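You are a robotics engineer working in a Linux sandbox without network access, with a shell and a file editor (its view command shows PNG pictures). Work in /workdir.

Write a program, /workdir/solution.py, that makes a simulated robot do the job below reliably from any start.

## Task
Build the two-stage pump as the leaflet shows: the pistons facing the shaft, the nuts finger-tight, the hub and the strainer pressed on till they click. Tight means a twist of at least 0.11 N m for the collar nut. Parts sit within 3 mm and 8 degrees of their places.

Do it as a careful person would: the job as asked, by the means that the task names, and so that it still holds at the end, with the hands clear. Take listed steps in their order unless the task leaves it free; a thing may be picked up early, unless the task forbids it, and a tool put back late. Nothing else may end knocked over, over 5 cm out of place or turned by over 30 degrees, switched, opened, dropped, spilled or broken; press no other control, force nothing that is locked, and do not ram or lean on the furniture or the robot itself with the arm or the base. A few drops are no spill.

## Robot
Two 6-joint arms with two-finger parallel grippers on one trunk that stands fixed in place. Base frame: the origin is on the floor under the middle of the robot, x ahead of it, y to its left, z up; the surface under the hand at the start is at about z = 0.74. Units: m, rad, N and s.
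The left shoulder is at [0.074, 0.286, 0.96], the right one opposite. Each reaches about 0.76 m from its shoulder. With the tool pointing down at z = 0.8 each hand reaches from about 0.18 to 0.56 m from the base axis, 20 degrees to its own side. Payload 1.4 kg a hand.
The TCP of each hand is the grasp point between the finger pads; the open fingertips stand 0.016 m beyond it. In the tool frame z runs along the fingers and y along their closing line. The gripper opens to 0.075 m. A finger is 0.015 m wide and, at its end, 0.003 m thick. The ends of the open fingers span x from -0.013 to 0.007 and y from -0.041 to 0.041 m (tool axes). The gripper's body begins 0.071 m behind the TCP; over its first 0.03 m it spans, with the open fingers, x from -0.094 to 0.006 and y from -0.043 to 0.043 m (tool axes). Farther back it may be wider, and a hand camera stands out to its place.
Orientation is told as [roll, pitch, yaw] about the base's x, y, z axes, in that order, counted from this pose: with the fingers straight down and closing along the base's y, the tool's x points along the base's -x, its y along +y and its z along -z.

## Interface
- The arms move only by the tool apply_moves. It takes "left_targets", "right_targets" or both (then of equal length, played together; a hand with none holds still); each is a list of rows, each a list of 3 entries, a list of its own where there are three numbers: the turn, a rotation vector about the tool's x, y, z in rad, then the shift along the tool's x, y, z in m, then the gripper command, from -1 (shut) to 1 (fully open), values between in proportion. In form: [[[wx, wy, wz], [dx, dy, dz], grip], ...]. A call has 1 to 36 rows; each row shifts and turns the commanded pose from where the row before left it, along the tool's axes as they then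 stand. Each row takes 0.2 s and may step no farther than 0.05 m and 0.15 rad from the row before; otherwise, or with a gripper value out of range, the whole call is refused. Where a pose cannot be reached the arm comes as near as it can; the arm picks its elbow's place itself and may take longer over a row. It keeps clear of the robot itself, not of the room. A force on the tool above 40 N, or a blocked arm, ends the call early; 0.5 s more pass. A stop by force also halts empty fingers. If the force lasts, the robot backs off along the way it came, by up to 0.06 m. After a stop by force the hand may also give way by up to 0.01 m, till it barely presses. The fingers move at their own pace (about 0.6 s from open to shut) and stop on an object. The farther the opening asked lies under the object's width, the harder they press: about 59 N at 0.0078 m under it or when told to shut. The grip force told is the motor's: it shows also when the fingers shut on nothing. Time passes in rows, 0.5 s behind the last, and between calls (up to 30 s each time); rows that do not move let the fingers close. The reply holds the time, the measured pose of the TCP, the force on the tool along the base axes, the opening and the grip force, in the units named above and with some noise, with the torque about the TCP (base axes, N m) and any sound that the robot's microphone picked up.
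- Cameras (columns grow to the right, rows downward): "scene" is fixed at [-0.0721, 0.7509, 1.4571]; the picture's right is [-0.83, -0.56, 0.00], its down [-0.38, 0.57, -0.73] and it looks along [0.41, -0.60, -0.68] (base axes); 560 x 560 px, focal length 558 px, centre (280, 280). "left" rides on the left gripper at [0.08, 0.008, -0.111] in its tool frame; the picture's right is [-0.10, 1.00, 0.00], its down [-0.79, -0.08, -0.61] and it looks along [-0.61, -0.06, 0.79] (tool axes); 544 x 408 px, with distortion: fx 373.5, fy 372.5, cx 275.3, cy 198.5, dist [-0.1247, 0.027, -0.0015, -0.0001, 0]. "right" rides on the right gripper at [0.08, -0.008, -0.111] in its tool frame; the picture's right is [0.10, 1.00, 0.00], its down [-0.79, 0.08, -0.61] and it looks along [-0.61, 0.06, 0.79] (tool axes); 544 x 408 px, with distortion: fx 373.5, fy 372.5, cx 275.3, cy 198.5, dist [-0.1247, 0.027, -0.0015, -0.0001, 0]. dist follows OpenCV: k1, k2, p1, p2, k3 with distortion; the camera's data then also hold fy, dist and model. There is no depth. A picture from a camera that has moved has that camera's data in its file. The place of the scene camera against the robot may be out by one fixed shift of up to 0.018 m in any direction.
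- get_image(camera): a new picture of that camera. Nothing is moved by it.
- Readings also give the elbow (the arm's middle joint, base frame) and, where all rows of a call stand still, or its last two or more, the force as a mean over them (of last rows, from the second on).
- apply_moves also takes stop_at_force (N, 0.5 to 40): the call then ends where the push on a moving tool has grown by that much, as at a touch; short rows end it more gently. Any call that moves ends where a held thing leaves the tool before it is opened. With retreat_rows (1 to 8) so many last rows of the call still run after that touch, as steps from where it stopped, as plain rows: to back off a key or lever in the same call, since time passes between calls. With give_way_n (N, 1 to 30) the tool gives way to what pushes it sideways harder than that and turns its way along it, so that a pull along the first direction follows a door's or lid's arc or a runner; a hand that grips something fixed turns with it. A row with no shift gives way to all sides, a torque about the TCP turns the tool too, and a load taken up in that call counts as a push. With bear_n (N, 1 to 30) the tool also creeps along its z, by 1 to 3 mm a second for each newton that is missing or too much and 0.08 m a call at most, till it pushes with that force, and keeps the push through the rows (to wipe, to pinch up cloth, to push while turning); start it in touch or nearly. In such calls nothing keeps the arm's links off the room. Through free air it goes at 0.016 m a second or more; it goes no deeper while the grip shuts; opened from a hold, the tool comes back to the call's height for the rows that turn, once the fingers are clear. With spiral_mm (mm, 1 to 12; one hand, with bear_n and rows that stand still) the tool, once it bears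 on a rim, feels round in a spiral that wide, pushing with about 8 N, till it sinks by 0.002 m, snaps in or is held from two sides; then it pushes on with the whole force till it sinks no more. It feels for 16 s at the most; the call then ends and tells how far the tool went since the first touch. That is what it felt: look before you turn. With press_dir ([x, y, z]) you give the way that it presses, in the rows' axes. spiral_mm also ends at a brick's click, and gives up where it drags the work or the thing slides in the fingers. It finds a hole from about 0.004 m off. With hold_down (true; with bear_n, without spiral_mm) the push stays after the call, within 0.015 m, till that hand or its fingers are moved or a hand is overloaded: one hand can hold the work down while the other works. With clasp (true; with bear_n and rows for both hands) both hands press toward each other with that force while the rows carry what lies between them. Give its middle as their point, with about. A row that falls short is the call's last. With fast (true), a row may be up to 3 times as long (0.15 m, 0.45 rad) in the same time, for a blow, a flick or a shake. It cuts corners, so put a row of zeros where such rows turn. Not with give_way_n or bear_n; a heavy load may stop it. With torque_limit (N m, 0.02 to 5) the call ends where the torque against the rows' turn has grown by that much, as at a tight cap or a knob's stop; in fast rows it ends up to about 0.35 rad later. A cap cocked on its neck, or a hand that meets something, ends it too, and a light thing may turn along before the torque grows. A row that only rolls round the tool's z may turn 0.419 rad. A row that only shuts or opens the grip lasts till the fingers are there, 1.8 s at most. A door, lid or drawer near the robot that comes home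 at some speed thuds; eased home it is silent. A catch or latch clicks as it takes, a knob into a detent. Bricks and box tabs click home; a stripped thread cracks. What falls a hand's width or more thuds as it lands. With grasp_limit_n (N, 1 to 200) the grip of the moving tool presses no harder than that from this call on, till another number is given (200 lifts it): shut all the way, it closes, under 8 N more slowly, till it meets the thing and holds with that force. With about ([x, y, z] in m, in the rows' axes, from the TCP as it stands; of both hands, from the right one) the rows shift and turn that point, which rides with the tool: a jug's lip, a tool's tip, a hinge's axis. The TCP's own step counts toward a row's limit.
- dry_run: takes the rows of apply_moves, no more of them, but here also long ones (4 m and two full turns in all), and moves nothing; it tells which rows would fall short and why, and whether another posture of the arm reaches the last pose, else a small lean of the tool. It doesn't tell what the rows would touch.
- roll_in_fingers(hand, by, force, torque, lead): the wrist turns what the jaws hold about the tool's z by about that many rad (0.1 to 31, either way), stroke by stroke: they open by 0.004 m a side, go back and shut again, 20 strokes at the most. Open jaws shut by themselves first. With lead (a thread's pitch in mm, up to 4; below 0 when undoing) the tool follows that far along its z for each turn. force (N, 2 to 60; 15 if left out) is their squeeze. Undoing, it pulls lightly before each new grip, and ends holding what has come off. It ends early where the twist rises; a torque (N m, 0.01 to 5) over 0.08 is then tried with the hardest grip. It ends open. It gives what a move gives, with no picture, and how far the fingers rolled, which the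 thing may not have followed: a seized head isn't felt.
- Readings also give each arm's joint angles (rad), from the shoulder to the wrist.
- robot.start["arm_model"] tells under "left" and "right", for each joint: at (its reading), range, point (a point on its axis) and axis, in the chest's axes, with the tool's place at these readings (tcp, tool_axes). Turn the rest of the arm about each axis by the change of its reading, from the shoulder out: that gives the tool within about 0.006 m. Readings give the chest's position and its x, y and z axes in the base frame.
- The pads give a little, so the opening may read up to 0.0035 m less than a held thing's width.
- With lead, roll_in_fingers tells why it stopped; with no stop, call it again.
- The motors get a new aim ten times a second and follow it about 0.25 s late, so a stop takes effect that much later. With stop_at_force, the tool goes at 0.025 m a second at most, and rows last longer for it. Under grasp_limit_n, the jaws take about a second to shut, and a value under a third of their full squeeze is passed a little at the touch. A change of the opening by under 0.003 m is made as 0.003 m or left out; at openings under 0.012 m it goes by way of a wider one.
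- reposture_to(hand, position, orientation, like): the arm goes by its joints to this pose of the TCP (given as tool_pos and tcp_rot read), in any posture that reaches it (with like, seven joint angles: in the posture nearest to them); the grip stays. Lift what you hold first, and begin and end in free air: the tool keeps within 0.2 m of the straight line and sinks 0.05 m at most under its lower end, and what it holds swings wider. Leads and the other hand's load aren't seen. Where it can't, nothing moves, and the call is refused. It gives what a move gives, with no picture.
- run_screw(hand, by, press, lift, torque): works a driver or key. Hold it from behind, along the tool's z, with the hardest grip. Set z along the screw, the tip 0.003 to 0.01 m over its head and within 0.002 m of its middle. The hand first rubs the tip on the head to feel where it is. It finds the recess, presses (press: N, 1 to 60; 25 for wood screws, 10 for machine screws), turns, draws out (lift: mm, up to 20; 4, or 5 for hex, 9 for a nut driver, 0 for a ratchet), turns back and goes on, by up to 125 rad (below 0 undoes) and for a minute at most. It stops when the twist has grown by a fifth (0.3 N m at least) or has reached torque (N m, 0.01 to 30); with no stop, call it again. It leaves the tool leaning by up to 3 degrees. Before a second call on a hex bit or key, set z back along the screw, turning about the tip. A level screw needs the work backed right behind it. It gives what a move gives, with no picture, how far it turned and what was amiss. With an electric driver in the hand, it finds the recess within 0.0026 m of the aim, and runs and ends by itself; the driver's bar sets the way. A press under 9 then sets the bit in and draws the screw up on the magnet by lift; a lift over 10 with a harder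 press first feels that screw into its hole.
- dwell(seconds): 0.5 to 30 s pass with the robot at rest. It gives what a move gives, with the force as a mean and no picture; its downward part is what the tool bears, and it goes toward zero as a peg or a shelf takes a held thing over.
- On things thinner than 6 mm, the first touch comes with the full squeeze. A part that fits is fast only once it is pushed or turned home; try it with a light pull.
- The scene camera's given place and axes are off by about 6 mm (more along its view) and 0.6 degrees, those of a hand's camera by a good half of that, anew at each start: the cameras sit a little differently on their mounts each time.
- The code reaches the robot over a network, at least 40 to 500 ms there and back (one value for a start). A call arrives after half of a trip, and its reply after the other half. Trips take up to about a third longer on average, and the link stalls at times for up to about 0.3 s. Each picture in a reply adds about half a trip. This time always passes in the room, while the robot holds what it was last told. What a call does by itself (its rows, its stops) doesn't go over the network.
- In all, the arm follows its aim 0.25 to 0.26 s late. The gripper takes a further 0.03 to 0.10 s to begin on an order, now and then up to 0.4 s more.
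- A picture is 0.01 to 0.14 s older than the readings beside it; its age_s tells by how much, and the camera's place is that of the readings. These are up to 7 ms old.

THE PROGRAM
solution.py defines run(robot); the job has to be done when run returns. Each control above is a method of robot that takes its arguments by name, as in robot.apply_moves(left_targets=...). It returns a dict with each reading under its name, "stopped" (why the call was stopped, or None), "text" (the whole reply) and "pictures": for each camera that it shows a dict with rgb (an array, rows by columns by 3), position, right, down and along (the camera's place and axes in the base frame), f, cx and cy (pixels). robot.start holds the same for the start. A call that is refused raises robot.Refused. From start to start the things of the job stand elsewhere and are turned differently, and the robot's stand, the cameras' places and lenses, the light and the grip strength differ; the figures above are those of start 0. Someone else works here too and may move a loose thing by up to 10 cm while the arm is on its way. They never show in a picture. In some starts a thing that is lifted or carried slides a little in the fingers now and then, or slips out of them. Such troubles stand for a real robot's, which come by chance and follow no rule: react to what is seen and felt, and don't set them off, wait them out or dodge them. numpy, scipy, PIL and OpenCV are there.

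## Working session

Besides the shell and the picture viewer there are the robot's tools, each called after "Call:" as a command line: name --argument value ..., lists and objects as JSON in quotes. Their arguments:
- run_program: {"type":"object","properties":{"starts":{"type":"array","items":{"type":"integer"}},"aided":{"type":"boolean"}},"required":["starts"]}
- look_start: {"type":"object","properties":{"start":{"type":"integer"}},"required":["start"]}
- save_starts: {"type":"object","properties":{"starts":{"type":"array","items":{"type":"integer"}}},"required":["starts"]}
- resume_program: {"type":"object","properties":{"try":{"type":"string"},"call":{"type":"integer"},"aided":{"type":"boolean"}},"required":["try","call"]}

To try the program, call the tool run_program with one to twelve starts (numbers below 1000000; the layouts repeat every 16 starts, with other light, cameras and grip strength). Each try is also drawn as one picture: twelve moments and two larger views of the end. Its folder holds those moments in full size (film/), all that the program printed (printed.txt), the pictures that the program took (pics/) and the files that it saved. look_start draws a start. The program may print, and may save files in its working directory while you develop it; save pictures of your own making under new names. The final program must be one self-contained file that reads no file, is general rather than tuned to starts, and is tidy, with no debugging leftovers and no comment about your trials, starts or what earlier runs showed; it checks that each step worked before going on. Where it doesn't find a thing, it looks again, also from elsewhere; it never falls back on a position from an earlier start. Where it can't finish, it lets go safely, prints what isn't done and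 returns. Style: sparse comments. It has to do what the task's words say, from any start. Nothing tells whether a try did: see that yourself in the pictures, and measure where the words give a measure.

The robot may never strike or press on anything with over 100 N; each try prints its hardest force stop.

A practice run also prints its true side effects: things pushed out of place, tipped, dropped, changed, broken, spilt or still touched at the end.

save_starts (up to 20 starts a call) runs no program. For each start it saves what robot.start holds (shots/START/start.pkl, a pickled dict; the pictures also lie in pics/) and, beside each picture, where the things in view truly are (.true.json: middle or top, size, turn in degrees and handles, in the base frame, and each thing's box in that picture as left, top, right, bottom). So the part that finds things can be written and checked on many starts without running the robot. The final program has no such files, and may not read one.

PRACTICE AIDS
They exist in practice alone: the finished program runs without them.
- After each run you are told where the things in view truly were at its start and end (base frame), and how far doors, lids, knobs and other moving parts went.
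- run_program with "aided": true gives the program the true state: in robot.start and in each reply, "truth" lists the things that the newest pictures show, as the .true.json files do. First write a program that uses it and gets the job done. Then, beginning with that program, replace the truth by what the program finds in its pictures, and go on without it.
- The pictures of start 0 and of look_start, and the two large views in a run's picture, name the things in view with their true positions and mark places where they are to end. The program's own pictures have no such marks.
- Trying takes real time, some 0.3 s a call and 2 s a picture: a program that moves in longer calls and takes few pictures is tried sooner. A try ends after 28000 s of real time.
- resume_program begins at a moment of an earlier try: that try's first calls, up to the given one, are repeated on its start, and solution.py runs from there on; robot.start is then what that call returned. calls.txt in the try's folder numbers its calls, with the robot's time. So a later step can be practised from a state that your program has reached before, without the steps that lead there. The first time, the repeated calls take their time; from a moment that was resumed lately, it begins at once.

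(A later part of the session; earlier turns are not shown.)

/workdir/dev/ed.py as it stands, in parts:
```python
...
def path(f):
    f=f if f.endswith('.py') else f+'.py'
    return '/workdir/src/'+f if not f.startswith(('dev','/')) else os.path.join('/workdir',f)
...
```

Call:
run_program --starts '[139,140,141,142,143,144,145,146,147,148,149,150]'

```text
start 139: the program ran to its end; ended at 1169 s after 758 calls; force stops 0; side effects: none; picture: runs/056_start139/film.png
truly, at the start (base frame, m): drive shaft middle [0.446, -0.183, 0.753], turned 176.0 degrees; idler gear middle [0.295, -0.152, 0.761], turned -137.0 degrees; port plate middle [0.27, 0.396, 0.749], turned 84.0 degrees; eccentric bearing middle [0.524, -0.015, 0.747], turned -92.0 degrees; piston element middle [0.297, 0.05, 0.753], turned -142.0 degrees; piston element middle [0.299, -0.432, 0.753], turned 24.0 degrees; piston element middle [0.481, -0.372, 0.753], turned 36.0 degrees; bearing carrier middle [0.424, 0.43, 0.749], turned -124.0 degrees; shaft bearing middle [0.53, -0.186, 0.745], turned -10.0 degrees; bronze spacer middle [0.271, -0.015, 0.745], turned -78.0 degrees; drive spider middle [0.198, -0.274, 0.745], turned 15.0 degrees; collar nut middle [0.259, -0.221, 0.748], turned -166.0 degrees; collar nut middle [0.455, -0.28, 0.748], turned 173.0 degrees; collar nut middle [0.61, -0.231, 0.748], turned 69.0 degrees; coupling hub middle [0.394, -0.292, 0.752], turned 76.0 degrees; suction strainer middle [0.214, 0.078, 0.766], turned 4.0 degrees
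truly, at the end (base frame, m): idler gear middle [0.4, -0.03, 0.781], turned -108.0 degrees; port plate middle [0.4, 0.0, 0.793], turned -90.0 degrees; piston element middle [0.363, -0.021, 0.805], turned -150.0 degrees; piston element middle [0.436, -0.022, 0.805], turned -30.0 degrees; bearing carrier middle [0.41, -0.005, 0.828], turned 150.0 degrees; shaft bearing middle [0.4, 0.0, 0.832], turned 13.0 degrees; bronze spacer middle [0.401, 0.0, 0.842], turned 79.0 degrees; drive spider middle [0.4, 0.0, 0.868], turned 120.0 degrees; collar nut middle [0.359, -0.024, 0.834], turned 133.0 degrees; collar nut middle [0.441, -0.024, 0.834], turned 44.0 degrees; coupling hub middle [0.4, 0.0, 0.861], turned 121.0 degrees; suction strainer middle [0.312, 0.0, 0.799], turned 38.0 degrees; gear board middle [0.39, 0.19, 0.75], turned -90.0 degrees
Trying again: the bronze spacer isn't where it was.
Trying again: the right arm can't reach there.
The pump is built.

start 140: the program ran to its end; ended at 1463 s after 851 calls; force stops 0; side effects: none; picture: runs/056_start140/film.png
truly, at the start (base frame, m): drive shaft middle [0.486, 0.17, 0.771], turned -178.0 degrees; idler gear middle [0.654, -0.015, 0.761], turned -80.0 degrees; port plate middle [0.348, 0.415, 0.749], turned -23.0 degrees; eccentric bearing middle [0.394, -0.054, 0.747], turned 55.0 degrees; piston element middle [0.287, -0.397, 0.753], turned 85.0 degrees; piston element middle [0.302, -0.274, 0.753], turned -80.0 degrees; piston element middle [0.512, -0.24, 0.753], turned -139.0 degrees; bearing carrier middle [0.53, 0.399, 0.749], turned -177.0 degrees; shaft bearing middle [0.579, -0.204, 0.745], turned -141.0 degrees; bronze spacer middle [0.517, -0.302, 0.745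], turned -131.0 degrees; drive spider middle [0.617, -0.351, 0.745], turned 123.0 degrees; collar nut middle [0.285, -0.057, 0.748], turned 138.0 degrees; collar nut middle [0.363, -0.283, 0.748], turned 98.0 degrees; collar nut middle [0.318, -0.135, 0.748], turned 137.0 degrees; coupling hub middle [0.458, -0.443, 0.752], turned 50.0 degrees; suction strainer middle [0.501, 0.279, 0.766], turned -10.0 degrees
truly, at the end (base frame, m): idler gear middle [0.5, -0.03, 0.781], turned -18.0 degrees; port plate middle [0.5, 0.0, 0.793], turned -91.0 degrees; piston element middle [0.5, 0.042, 0.805], turned 90.0 degrees; piston element middle [0.536, -0.021, 0.805], turned -29.0 degrees; piston element middle [0.464, -0.021, 0.805], turned -150.0 degrees; bearing carrier middle [0.51, -0.006, 0.828], turned 150.0 degrees; shaft bearing middle [0.5, 0.0, 0.832], turned -124.0 degrees; bronze spacer middle [0.5, 0.0, 0.842], turned -111.0 degrees; drive spider middle [0.5, 0.0, 0.868], turned 155.0 degrees; collar nut middle [0.5, 0.047, 0.834], turned 83.0 degrees; collar nut middle [0.541, -0.024, 0.834], turned 22.0 degrees; collar nut middle [0.459, -0.024, 0.834], turned -12.0 degrees; coupling hub middle [0.5, 0.0, 0.861], turned 94.0 degrees; suction strainer middle [0.412, 0.0, 0.799], turned -48.0 degrees
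The pump is built.

start 141: the program ran to its end; ended at 1248 s after 782 calls; force stops 0; side effects: none; picture: runs/056_start141/film.png
truly, at the start (base frame, m): drive shaft middle [0.267, 0.073, 0.79], turned 112.0 degrees; idler gear middle [0.528, 0.068, 0.771], turned 133.0 degrees; port plate middle [0.306, 0.505, 0.749], turned -30.0 degrees; eccentric bearing middle [0.4, -0.282, 0.747], turned 95.0 degrees; piston element middle [0.346, -0.103, 0.753], turned 3.0 degrees; piston element middle [0.243, -0.084, 0.753], turned -86.0 degrees; piston element middle [0.306, -0.342, 0.753], turned 159.0 degrees; bearing carrier middle [0.566, 0.382, 0.749], turned -139.0 degrees; shaft bearing middle [0.427, -0.174, 0.745], turned 92.0 degrees; bronze spacer middle [0.665, -0.138, 0.745], turned 12.0 degrees; drive spider middle [0.354, -0.218, 0.745], turned -168.0 degrees; collar nut middle [0.326, -0.024, 0.748], turned -146.0 degrees; collar nut middle [0.29, -0.069, 0.748], turned -178.0 degrees; collar nut middle [0.479, -0.219, 0.748], turned -15.0 degrees; coupling hub middle [0.51, -0.142, 0.752], turned 56.0 degrees; suction strainer middle [0.452, -0.059, 0.766], turned -60.0 degrees
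truly, at the end (base frame, m): drive shaft middle [0.45, 0.05, 0.811], turned 140.0 degrees; idler gear middle [0.45, 0.02, 0.781], turned 132.0 degrees; port plate middle [0.45, 0.05, 0.793], turned -90.0 degrees; eccentric bearing middle [0.449, 0.051, 0.809], turned 139.0 degrees; piston element middle [0.486, 0.029, 0.805], turned -32.0 degrees; piston element middle [0.45, 0.092, 0.805], turned 90.0 degrees; piston element middle [0.414, 0.029, 0.805], turned -151.0 degrees; bearing carrier middle [0.46, 0.044, 0.828], turned 150.0 degrees; shaft bearing middle [0.45, 0.05, 0.832], turned 119.0 degrees; bronze spacer middle [0.45, 0.05, 0.842], turned 67.0 degrees; drive spider middle [0.45, 0.05, 0.868], turned -164.0 degrees; collar nut middle [0.491, 0.026, 0.834], turned 133.0 degrees; collar nut middle [0.45, 0.097, 0.834], turned 44.0 degrees; collar nut middle [0.409, 0.026, 0.834], turned -106.0 degrees; coupling hub middle [0.45, 0.05, 0.861], turned 75.0 degrees; suction strainer middle [0.362, 0.05, 0.799], turned 19.0 degrees
Trying again: the piston element has slipped out.
The pump is built.

start 142: the program ran to its end; ended at 1255 s after 763 calls; force stops 0; side effects: none; picture: runs/056_start142/film.png
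truly, at the start (base frame, m): drive shaft middle [0.227, 0.158, 0.79], turned 148.0 degrees; idler gear middle [0.548, 0.054, 0.761], turned 108.0 degrees; port plate middle [0.286, 0.496, 0.749], turned 122.0 degrees; eccentric bearing middle [0.397, -0.045, 0.747], turned 6.0 degrees; piston element middle [0.461, -0.041, 0.753], turned -49.0 degrees; piston element middle [0.32, -0.213, 0.753], turned -37.0 degrees; piston element middle [0.549, -0.282, 0.753], turned -162.0 degrees; bearing carrier middle [0.502, 0.439, 0.749], turned -40.0 degrees; shaft bearing middle [0.545, 0.093, 0.745], turned 174.0 degrees; bronze spacer middle [0.284, -0.121, 0.745], turned -106.0 degrees; drive spider middle [0.538, -0.023, 0.745], turned -85.0 degrees; collar nut middle [0.352, -0.262, 0.748], turned -139.0 degrees; collar nut middle [0.359, -0.11, 0.748], turned -127.0 degrees; collar nut middle [0.55, -0.142, 0.748], turned 19.0 degrees; coupling hub middle [0.55, 0.253, 0.752], turned -149.0 degrees; suction strainer middle [0.218, 0.028, 0.766], turned -68.0 degrees
truly, at the end (base frame, m): port plate middle [0.4, 0.1, 0.793], turned -90.0 degrees; piston element middle [0.437, 0.079, 0.805], turned -30.0 degrees; piston element middle [0.4, 0.142, 0.805], turned 91.0 degrees; piston element middle [0.364, 0.079, 0.805], turned -150.0 degrees; bearing carrier middle [0.4, 0.112, 0.828], turned -90.0 degrees; shaft bearing middle [0.4, 0.1, 0.832], turned 179.0 degrees; drive spider middle [0.401, 0.1, 0.868], turned -114.0 degrees; collar nut middle [0.359, 0.076, 0.834], turned 145.0 degrees; collar nut middle [0.441, 0.076, 0.834], turned 174.0 degrees; collar nut middle [0.4, 0.147, 0.834], turned -79.0 degrees; coupling hub middle [0.4, 0.1, 0.861],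 turned -53.0 degrees; suction strainer middle [0.312, 0.1, 0.799], turned 63.0 degrees; gear board middle [0.39, 0.29, 0.75], turned -90.0 degrees
Trying again: the port plate has slipped out.
Trying again: the piston element has slipped out.
Trying again: the coupling hub has slipped out.
The pump is built.

start 143: the program ran to its end; ended at 1202 s after 739 calls; force stops 0; side effects: none; picture: runs/056_start143/film.png
truly, at the start (base frame, m): drive shaft middle [0.422, -0.229, 0.753], turned -22.0 degrees; idler gear middle [0.634, 0.028, 0.761], turned -23.0 degrees; port plate middle [0.331, 0.332, 0.749], turned 59.0 degrees; eccentric bearing middle [0.387, -0.48, 0.747], turned -78.0 degrees; piston element middle [0.392, -0.324, 0.753], turned 169.0 degrees; piston element middle [0.505, -0.295, 0.753], turned 113.0 degrees; piston element middle [0.44, -0.377, 0.753], turned 146.0 degrees; bearing carrier middle [0.498, 0.297, 0.749], turned 123.0 degrees; shaft bearing middle [0.587, -0.173, 0.745], turned 146.0 degrees; bronze spacer middle [0.612, -0.298, 0.745], turned -60.0 degrees; drive spider middle [0.337, -0.156, 0.745], turned 94.0 degrees; collar nut middle [0.285, -0.086, 0.748], turned 145.0 degrees; collar nut middle [0.303, -0.29, 0.748], turned -83.0 degrees; collar nut middle [0.548, -0.081, 0.748], turned -25.0 degrees; coupling hub middle [0.484, -0.209, 0.752], turned -34.0 degrees; suction strainer middle [0.388, 0.008, 0.776], turned 109.0 degrees
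truly, at the end (base frame, m): drive shaft middle [0.45, -0.05, 0.811], turned 125.0 degrees; port plate middle [0.45, -0.05, 0.793], turned -91.0 degrees; piston element middle [0.414, -0.07, 0.805], turned -150.0 degrees; piston element middle [0.45, -0.008, 0.805], turned 91.0 degrees; bearing carrier middle [0.441, -0.056, 0.828], turned 30.0 degrees; bronze spacer middle [0.45, -0.05, 0.842], turned 47.0 degrees; drive spider middle [0.45, -0.049, 0.868], turned -10.0 degrees; coupling hub middle [0.45, -0.05, 0.861], turned -10.0 degrees
Trying again: the right arm can't reach there.
The pump is built.

start 144: the program ran to its end; ended at 1316 s after 794 calls; force stops 0; side effects: none; picture: runs/056_start144/film.png
truly, at the start (base frame, m): drive shaft middle [0.294, 0.129, 0.79], turned 65.0 degrees; idler gear middle [0.321, 0.374, 0.761], turned 130.0 degrees; port plate middle [0.28, 0.492, 0.749], turned -88.0 degrees; eccentric bearing middle [0.313, -0.054, 0.747], turned 33.0 degrees; piston element middle [0.382, 0.215, 0.753], turned 21.0 degrees; piston element middle [0.342, -0.166, 0.753], turned -36.0 degrees; piston element middle [0.601, -0.124, 0.753], turned 172.0 degrees; bearing carrier middle [0.457, 0.439, 0.749], turned 111.0 degrees; shaft bearing middle [0.471, -0.149, 0.745], turned -145.0 degrees; bronze spacer middle [0.408, -0.377, 0.745], turned 14.0 degrees; drive spider middle [0.625, 0.061, 0.745], turned 163.0 degrees; collar nut middle [0.482, -0.05, 0.748], turned 54.0 degrees; collar nut middle [0.408, -0.242, 0.748], turned 174.0 degrees; collar nut middle [0.653, -0.078, 0.748], turned 11.0 degrees; coupling hub middle [0.276, 0.036, 0.752], turned 98.0 degrees; suction strainer middle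 [0.254, 0.24, 0.766], turned -84.0 degrees
truly, at the end (base frame, m): idler gear middle [0.45, 0.07, 0.781], turned 1.0 degrees; port plate middle [0.449, 0.1, 0.793], turned -90.0 degrees; piston element middle [0.486, 0.08, 0.805], turned -31.0 degrees; piston element middle [0.414, 0.079, 0.805], turned -150.0 degrees; bearing carrier middle [0.44, 0.094, 0.828], turned 30.0 degrees; shaft bearing middle [0.449, 0.1, 0.832], turned -164.0 degrees; bronze spacer middle [0.449, 0.1, 0.842], turned 65.0 degrees; drive spider middle [0.45, 0.101, 0.868], turned -179.0 degrees; collar nut middle [0.491, 0.076, 0.834], turned -71.0 degrees; collar nut middle [0.409, 0.076, 0.834], turned 97.0 degrees; collar nut middle [0.45, 0.147, 0.834], turned -52.0 degrees; coupling hub middle [0.45, 0.1, 0.861], turned 122.0 degrees; suction strainer middle [0.362, 0.1, 0.799], turned -50.0 degrees; gear board middle [0.44, 0.29, 0.75], turned -90.0 degrees
Trying again: the piston element has slipped out.
Trying again: the shaft bearing has slipped out.
The pump is built.

start 145: the program ran to its end; ended at 1074 s after 658 calls; force stops 0; side effects: none; picture: runs/056_start145/film.png
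truly, at the start (base frame, m): drive shaft middle [0.481, 0.058, 0.8], turned 165.0 degrees; idler gear middle [0.359, 0.12, 0.771], turned -23.0 degrees; port plate middle [0.251, 0.393, 0.749], turned 65.0 degrees; eccentric bearing middle [0.513, -0.123, 0.747], turned -61.0 degrees; piston element middle [0.211, 0.192, 0.753], turned 47.0 degrees; piston element middle [0.436, -0.154, 0.753], turned 28.0 degrees; piston element middle [0.397, -0.313, 0.753], turned -128.0 degrees; bearing carrier middle [0.48, 0.397, 0.749], turned 33.0 degrees; shaft bearing middle [0.238, -0.216, 0.745], turned -124.0 degrees; bronze spacer middle [0.341, -0.243, 0.745], turned -125.0 degrees; drive spider middle [0.532, -0.228, 0.745], turned -144.0 degrees; collar nut middle [0.466, -0.296, 0.748], turned -27.0 degrees; collar nut middle [0.258, 0.124, 0.748], turned -143.0 degrees; collar nut middle [0.387, -0.091, 0.748], turned 0.0 degrees; coupling hub middle [0.546, 0.01, 0.752], turned 136.0 degrees; suction strainer middle [0.559, 0.173, 0.766], turned -85.0 degrees
truly, at the end (base frame, m): idler gear middle [0.4, 0.02, 0.781], turned -45.0 degrees; port plate middle [0.4, 0.05, 0.793], turned -90.0 degrees; eccentric bearing middle [0.398, 0.05, 0.809], turned -31.0 degrees; piston element middle [0.4, 0.093, 0.805], turned 90.0 degrees; piston element middle [0.436, 0.03, 0.805], turned -30.0 degrees; piston element middle [0.364, 0.029, 0.805], turned -151.0 degrees; bearing carrier middle [0.39, 0.045, 0.828], turned 30.0 degrees; shaft bearing middle [0.4, 0.05, 0.832], turned -150.0 degrees; bronze spacer middle [0.4, 0.05, 0.842], turned -74.0 degrees; drive spider middle [0.4, 0.05, 0.868], turned -96.0 degrees; collar nut middle [0.441, 0.026, 0.834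], turned -109.0 degrees; collar nut middle [0.359, 0.026, 0.834], turned 162.0 degrees; collar nut middle [0.4, 0.097, 0.834], turned 40.0 degrees; coupling hub middle [0.4, 0.05, 0.861], turned 143.0 degrees; suction strainer middle [0.312, 0.05, 0.799], turned -116.0 degrees; gear board middle [0.39, 0.24, 0.75], turned -90.0 degrees
The pump is built.

start 146: the program ran to its end; ended at 1512 s after 754 calls; force stops 0; side effects: none; picture: runs/056_start146/film.png
truly, at the start (base frame, m): drive shaft middle [0.605, 0.165, 0.79], turned 75.0 degrees; idler gear middle [0.276, -0.01, 0.761], turned 53.0 degrees; port plate middle [0.354, 0.367, 0.749], turned -74.0 degrees; eccentric bearing middle [0.384, -0.078, 0.747], turned 81.0 degrees; piston element middle [0.28, 0.193, 0.753], turned -62.0 degrees; piston element middle [0.418, -0.39, 0.753], turned -43.0 degrees; piston element middle [0.353, -0.173, 0.753], turned -76.0 degrees; bearing carrier middle [0.567, 0.422, 0.749], turned 84.0 degrees; shaft bearing middle [0.579, -0.057, 0.745], turned -5.0 degrees; bronze spacer middle [0.492, -0.139, 0.745], turned 177.0 degrees; drive spider middle [0.505, -0.227, 0.745], turned -55.0 degrees; collar nut middle [0.468, -0.343, 0.748], turned 170.0 degrees; collar nut middle [0.346, -0.021, 0.748], turned 88.0 degrees; coupling hub middle [0.353, -0.269, 0.752], turned -20.0 degrees; suction strainer middle [0.245, 0.302, 0.766], turned -105.0 degrees; gear board middle [0.44, 0.24, 0.75], turned -90.0 degrees
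truly, at the end (base frame, m): port plate middle [0.45, 0.05, 0.793], turned -90.0 degrees; piston element middle [0.486, 0.029, 0.805], turned -31.0 degrees; piston element middle [0.451, 0.092, 0.805], turned 90.0 degrees; piston element middle [0.413, 0.029, 0.805], turned -150.0 degrees; bearing carrier middle [0.439, 0.044, 0.828], turned 30.0 degrees; shaft bearing middle [0.45, 0.05, 0.832], turned -3.0 degrees; drive spider middle [0.45, 0.049, 0.868], turned 18.0 degrees; collar nut middle [0.409, 0.026, 0.834], turned 87.0 degrees; collar nut middle [0.45, 0.097, 0.834], turned 86.0 degrees; collar nut middle [0.491, 0.026, 0.834], turned -34.0 degrees; coupling hub middle [0.45, 0.05, 0.861], turned 18.0 degrees; suction strainer middle [0.362, 0.05, 0.799], turned -164.0 degrees; gear board middle [0.44, 0.24, 0.75], turned -90.0 degrees
The pump is built.

start 147: the program ran to its end; ended at 1395 s after 796 calls; force stops 0; side effects: none; picture: runs/056_start147/film.png
truly, at the start (base frame, m): drive shaft middle [0.639, 0.323, 0.79], turned 78.0 degrees; idler gear middle [0.186, -0.061, 0.761], turned -23.0 degrees; port plate middle [0.373, 0.344, 0.749], turned -51.0 degrees; eccentric bearing middle [0.382, -0.162, 0.747], turned 130.0 degrees; piston element middle [0.37, -0.463, 0.753], turned -179.0 degrees; piston element middle [0.305, -0.138, 0.753], turned 104.0 degrees; piston element middle [0.2, 0.045, 0.753], turned 90.0 degrees; bearing carrier middle [0.22, 0.134, 0.749], turned 0.0 degrees; shaft bearing middle [0.374, 0.117, 0.745], turned -73.0 degrees; bronze spacer middle [0.46, -0.268, 0.745], turned -102.0 degrees; drive spider middle [0.465, -0.364, 0.745], turned 89.0 degrees; collar nut middle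 [0.288, -0.217, 0.748], turned -60.0 degrees; collar nut middle [0.572, -0.147, 0.748], turned 90.0 degrees; collar nut middle [0.231, -0.129, 0.748], turned -88.0 degrees; coupling hub middle [0.522, -0.062, 0.752], turned 102.0 degrees; suction strainer middle [0.636, 0.2, 0.766], turned 101.0 degrees
truly, at the end (base frame, m): port plate middle [0.4, 0.0, 0.793], turned -90.0 degrees; piston element middle [0.363, -0.021, 0.805], turned -150.0 degrees; piston element middle [0.436, -0.021, 0.805], turned -30.0 degrees; piston element middle [0.4, 0.042, 0.805], turned 90.0 degrees; bearing carrier middle [0.4, 0.012, 0.828], turned -90.0 degrees; shaft bearing middle [0.4, 0.0, 0.832], turned 65.0 degrees; drive spider middle [0.4, 0.0, 0.868], turned 172.0 degrees; collar nut middle [0.441, -0.024, 0.834], turned 105.0 degrees; collar nut middle [0.4, 0.047, 0.834], turned 21.0 degrees; collar nut middle [0.359, -0.024, 0.834], turned -154.0 degrees; coupling hub middle [0.4, 0.0, 0.861], turned 113.0 degrees; suction strainer middle [0.312, 0.0, 0.799], turned 77.0 degrees; gear board middle [0.39, 0.19, 0.75], turned -90.0 degrees
Trying again: the left arm didn't arrive.
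Trying again: the left arm can't reach there.
Trying again: the right arm can't reach there.
Trying again: the left arm can't reach there.
Trying again: the fingers meet something by the shaft bearing.
The pump is built.

start 148: the program ran to its end; ended at 1198 s after 763 calls; force stops 0; side effects: none; picture: runs/056_start148/film.png
truly, at the start (base frame, m): drive shaft middle [0.263, 0.17, 0.79], turned -129.0 degrees; idler gear middle [0.542, 0.162, 0.761], turned -150.0 degrees; port plate middle [0.313, 0.368, 0.749], turned -11.0 degrees; eccentric bearing middle [0.6, 0.171, 0.747], turned 160.0 degrees; piston element middle [0.276, 0.097, 0.753], turned -139.0 degrees; piston element middle [0.469, -0.377, 0.753], turned -71.0 degrees; piston element middle [0.307, -0.133, 0.753], turned 56.0 degrees; bearing carrier middle [0.642, 0.323, 0.749], turned -14.0 degrees; shaft bearing middle [0.301, -0.006, 0.745], turned 162.0 degrees; bronze spacer middle [0.407, -0.068, 0.745], turned -94.0 degrees; drive spider middle [0.611, -0.329, 0.745], turned 125.0 degrees; collar nut middle [0.236, -0.232, 0.748], turned -69.0 degrees; collar nut middle [0.366, -0.264, 0.748], turned 158.0 degrees; collar nut middle [0.315, -0.195, 0.748], turned 119.0 degrees; coupling hub middle [0.493, -0.143, 0.752], turned -124.0 degrees; suction strainer middle [0.528, 0.004, 0.776], turned 23.0 degrees
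truly, at the end (base frame, m): idler gear middle [0.45, 0.02, 0.781], turned 144.0 degrees; port plate middle [0.45, 0.05, 0.793], turned -90.0 degrees; piston element middle [0.487, 0.029, 0.805], turned -30.0 degrees; piston element middle [0.45, 0.092, 0.805], turned 89.0 degrees; piston element middle [0.414, 0.028, 0.805], turned -150.0 degrees; bearing carrier middle [0.451, 0.061, 0.828], turned -90.0 degrees; shaft bearing middle [0.45, 0.05, 0.832], turned -178.0 degrees; drive spider middle [0.45, 0.049, 0.868], turned -159.0 degrees; collar nut middle [0.45, 0.097, 0.834], turned -126.0 degrees; collar nut middle [0.409, 0.026, 0.834], turned 70.0 degrees; collar nut middle [0.491, 0.026, 0.834], turned 11.0 degrees; coupling hub middle [0.45, 0.05, 0.861], turned -99.0 degrees; suction strainer middle [0.362, 0.05, 0.799], turned 118.0 degrees; gear board middle [0.44, 0.24, 0.75], turned -90.0 degrees
Trying again: the right arm can't reach there.
The pump is built.

start 149: the program ran to its end; ended at 1237 s after 754 calls; force stops 0; side effects: none; picture: runs/056_start149/film.png
truly, at the start (base frame, m): drive shaft middle [0.211, -0.064, 0.79], turned 111.0 degrees; idler gear middle [0.327, 0.089, 0.771], turned 32.0 degrees; port plate middle [0.264, 0.407, 0.749], turned 130.0 degrees; eccentric bearing middle [0.523, -0.124, 0.747], turned 135.0 degrees; piston element middle [0.225, 0.005, 0.753], turned -84.0 degrees; piston element middle [0.287, -0.311, 0.753], turned -3.0 degrees; piston element middle [0.215, -0.349, 0.753], turned 24.0 degrees; bearing carrier middle [0.536, 0.422, 0.749], turned 102.0 degrees; shaft bearing middle [0.557, -0.3, 0.745], turned -5.0 degrees; bronze spacer middle [0.524,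 -0.245, 0.745], turned 22.0 degrees; drive spider middle [0.52, 0.092, 0.745], turned 134.0 degrees; collar nut middle [0.232, 0.093, 0.748], turned 111.0 degrees; collar nut middle [0.311, -0.208, 0.748], turned 109.0 degrees; collar nut middle [0.224, -0.244, 0.748], turned -165.0 degrees; coupling hub middle [0.247, -0.156, 0.752], turned 109.0 degrees; suction strainer middle [0.461, 0.274, 0.766], turned 13.0 degrees
truly, at the end (base frame, m): port plate middle [0.401, 0.0, 0.793], turned -90.0 degrees; piston element middle [0.4, 0.042, 0.805], turned 89.0 degrees; piston element middle [0.437, -0.021, 0.805], turned -30.0 degrees; piston element middle [0.364, -0.021, 0.805], turned -150.0 degrees; bearing carrier middle [0.39, -0.006, 0.828], turned 30.0 degrees; shaft bearing middle [0.401, 0.0, 0.832], turned 28.0 degrees; drive spider middle [0.4, 0.0, 0.868], turned 57.0 degrees; collar nut middle [0.4, 0.047, 0.834], turned 82.0 degrees; collar nut middle [0.441, -0.024, 0.834], turned -7.0 degrees; collar nut middle [0.359, -0.024, 0.834], turned 70.0 degrees; coupling hub middle [0.4, 0.0, 0.861], turned -4.0 degrees; suction strainer middle [0.312, 0.0, 0.799], turned -22.0 degrees; gear board middle [0.39, 0.19, 0.75], turned -90.0 degrees
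Trying again: the left arm can't reach there.
Trying again: the right arm can't reach there.
Trying again: the collar nut isn't seen in the hand.
The pump is built.

start 150: the program ran to its end; ended at 1343 s after 832 calls; force stops 0; side effects: none; picture: runs/056_start150/film.png
truly, at the start (base frame, m): drive shaft middle [0.445, -0.104, 0.79], turned -171.0 degrees; idler gear middle [0.351, 0.124, 0.761], turned 144.0 degrees; port plate middle [0.407, 0.436, 0.749], turned -66.0 degrees; eccentric bearing middle [0.381, -0.136, 0.747], turned -120.0 degrees; piston element middle [0.522, -0.378, 0.753], turned 106.0 degrees; piston element middle [0.392, -0.341, 0.753], turned -8.0 degrees; piston element middle [0.336, 0.057, 0.753], turned 95.0 degrees; bearing carrier middle [0.63, 0.375, 0.749], turned 121.0 degrees; shaft bearing middle [0.331, -0.347, 0.745], turned 127.0 degrees; bronze spacer middle [0.399, -0.211, 0.745], turned 86.0 degrees; drive spider middle [0.618, -0.056, 0.745], turned -152.0 degrees; collar nut middle [0.335, -0.025, 0.748], turned 128.0 degrees; collar nut middle [0.537, -0.206, 0.748], turned 30.0 degrees; collar nut middle [0.554, -0.098, 0.748], turned 122.0 degrees; coupling hub middle [0.291, -0.203, 0.752], turned -48.0 degrees; suction strainer middle [0.453, 0.171, 0.758], turned 53.0 degrees
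truly, at the end (base frame, m): drive shaft middle [0.5, 0.05, 0.811], turned -146.0 degrees; idler gear middle [0.5, 0.02, 0.781], turned 126.0 degrees; port plate middle [0.5, 0.05, 0.793], turned -91.0 degrees; eccentric bearing middle [0.499, 0.049, 0.809], turned -89.0 degrees; piston element middle [0.463, 0.029, 0.805], turned -150.0 degrees; piston element middle [0.5, 0.092, 0.805], turned 89.0 degrees; piston element middle [0.536, 0.029, 0.805], turned -31.0 degrees; bearing carrier middle [0.49, 0.044, 0.828], turned 30.0 degrees; shaft bearing middle [0.501, 0.05, 0.832], turned 179.0 degrees; bronze spacer middle [0.5, 0.05, 0.842], turned 87.0 degrees; drive spider middle [0.501, 0.05, 0.868], turned -131.0 degrees; collar nut middle [0.541, 0.026, 0.834], turned 40.0 degrees; collar nut middle [0.5, 0.097, 0.834], turned -34.0 degrees; collar nut middle [0.459, 0.026, 0.834], turned 42.0 degrees; coupling hub middle [0.5, 0.05, 0.861], turned -11.0 degrees; suction strainer middle [0.412, 0.05, 0.799], turned 111.0 degrees
Trying again: the piston element has slipped out.
Trying again: the fingers miss the piston element.
Trying again: the nut isn't seen on its thread.
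The pump is built.
```

```bash
cd /workdir; for s in 139 143 144; do echo == $s; ls runs/056_start$s; ls runs/056_start$s/pics | grep png | tail -8 | tr '\n' ' '; echo; ls runs/056_start$s/film | tr '\n' ' '; echo; done; tail -5 runs/056_start143/calls.txt | cut -c1-200
```

```text
== 139
calls.txt
film
film.png
pics
printed.txt
solution.py
773_right.png 775_right.png 783_right.png 785_right.png 790_right.png 793_right.png 804_right.png 810_right.png 
00_0s.png 01_45s.png 02_68s.png 03_136s.png 04_206s.png 05_288s.png 06_361s.png 07_510s.png 08_716s.png 09_928s.png 10_1029s.png 11_1169s.png 
== 143
calls.txt
film
film.png
pics
printed.txt
solution.py
757_right.png 764_right.png 766_right.png 771_right.png 773_right.png 775_right.png 786_right.png 792_right.png 
00_0s.png 01_44s.png 02_85s.png 03_157s.png 04_220s.png 05_312s.png 06_386s.png 07_534s.png 08_742s.png 09_924s.png 10_1081s.png 11_1202s.png 
== 144
calls.txt
film
film.png
pics
printed.txt
solution.py
814_left.png 821_left.png 823_left.png 828_left.png 830_left.png 834_left.png 842_left.png 847_left.png 
00_0s.png 01_47s.png 02_95s.png 03_142s.png 04_222s.png 05_306s.png 06_431s.png 07_597s.png 08_822s.png 09_961s.png 10_1127s.png 11_1316s.png 
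735 1194.0 s apply_moves
736 1194.8 s apply_moves
737 1196.6 s apply_moves
738 1196.7 s get_image
739 1202.0 s apply_moves
```

View /workdir/runs/056_start143/film.png

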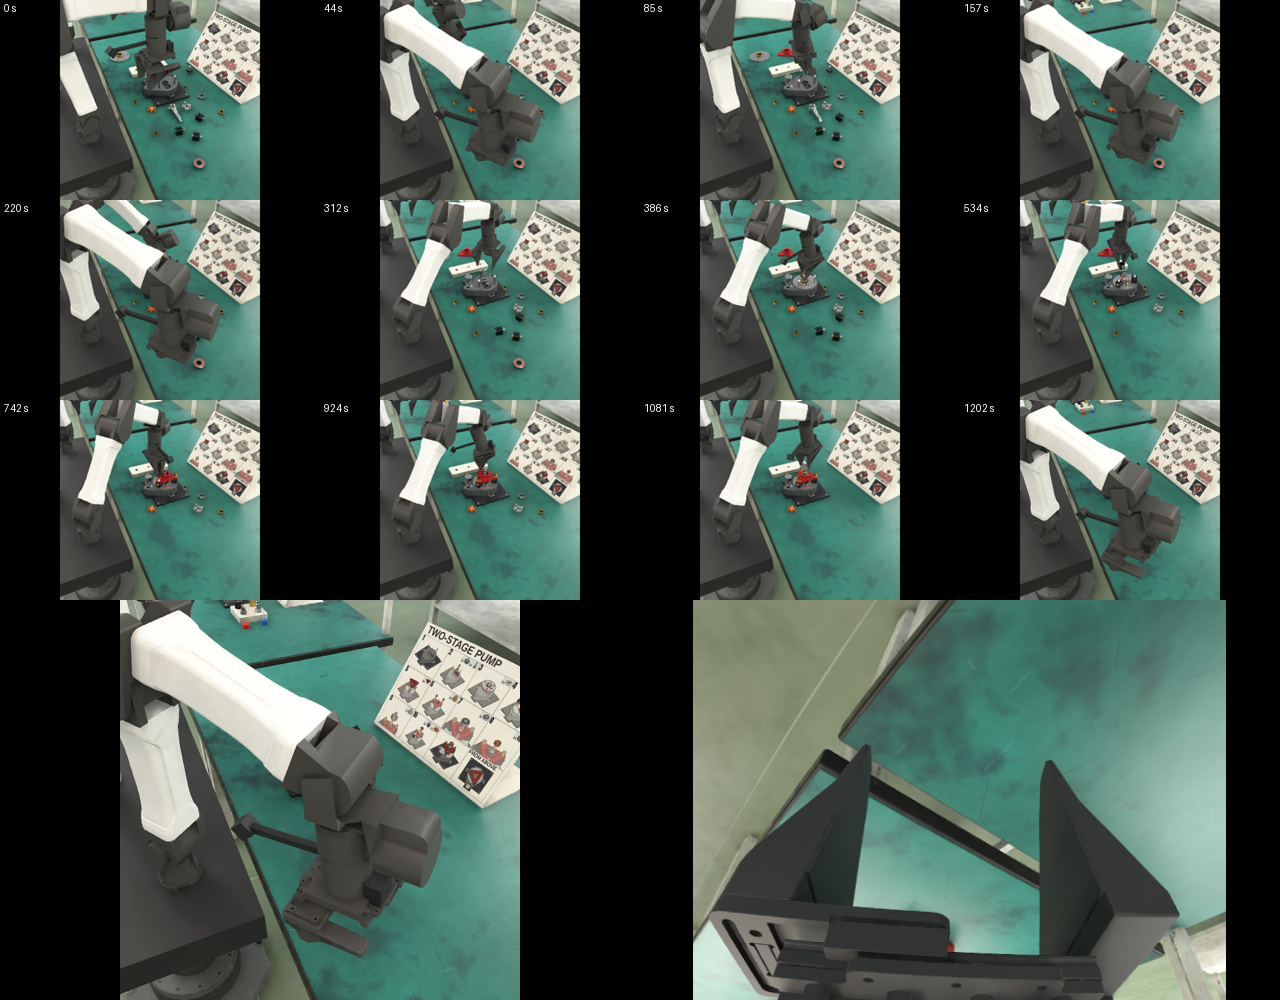

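```bash
cd /workdir; python - <<'P'
import cv2,glob,numpy as np,os
rows=[]
for s in (139,143,144,146):
    f=sorted(glob.glob(f'runs/056_start{s}/pics/*.png'),key=lambda p:int(os.path.basename(p).split('_')[0]))
    f=[p for p in f if 'scene' not in p]
    ims=[]
    for p in (f[-5],f[-2],f[-1]):
        im=cv2.imread(p); cv2.putText(im,f'{s} {os.path.basename(p)}',(5,20),0,0.6,(0,255,255),2); ims.append(im)
    rows.append(np.hstack(ims))
cv2.imwrite('tmp/v.png',np.vstack(rows))
P
```

```text
(no output)
```

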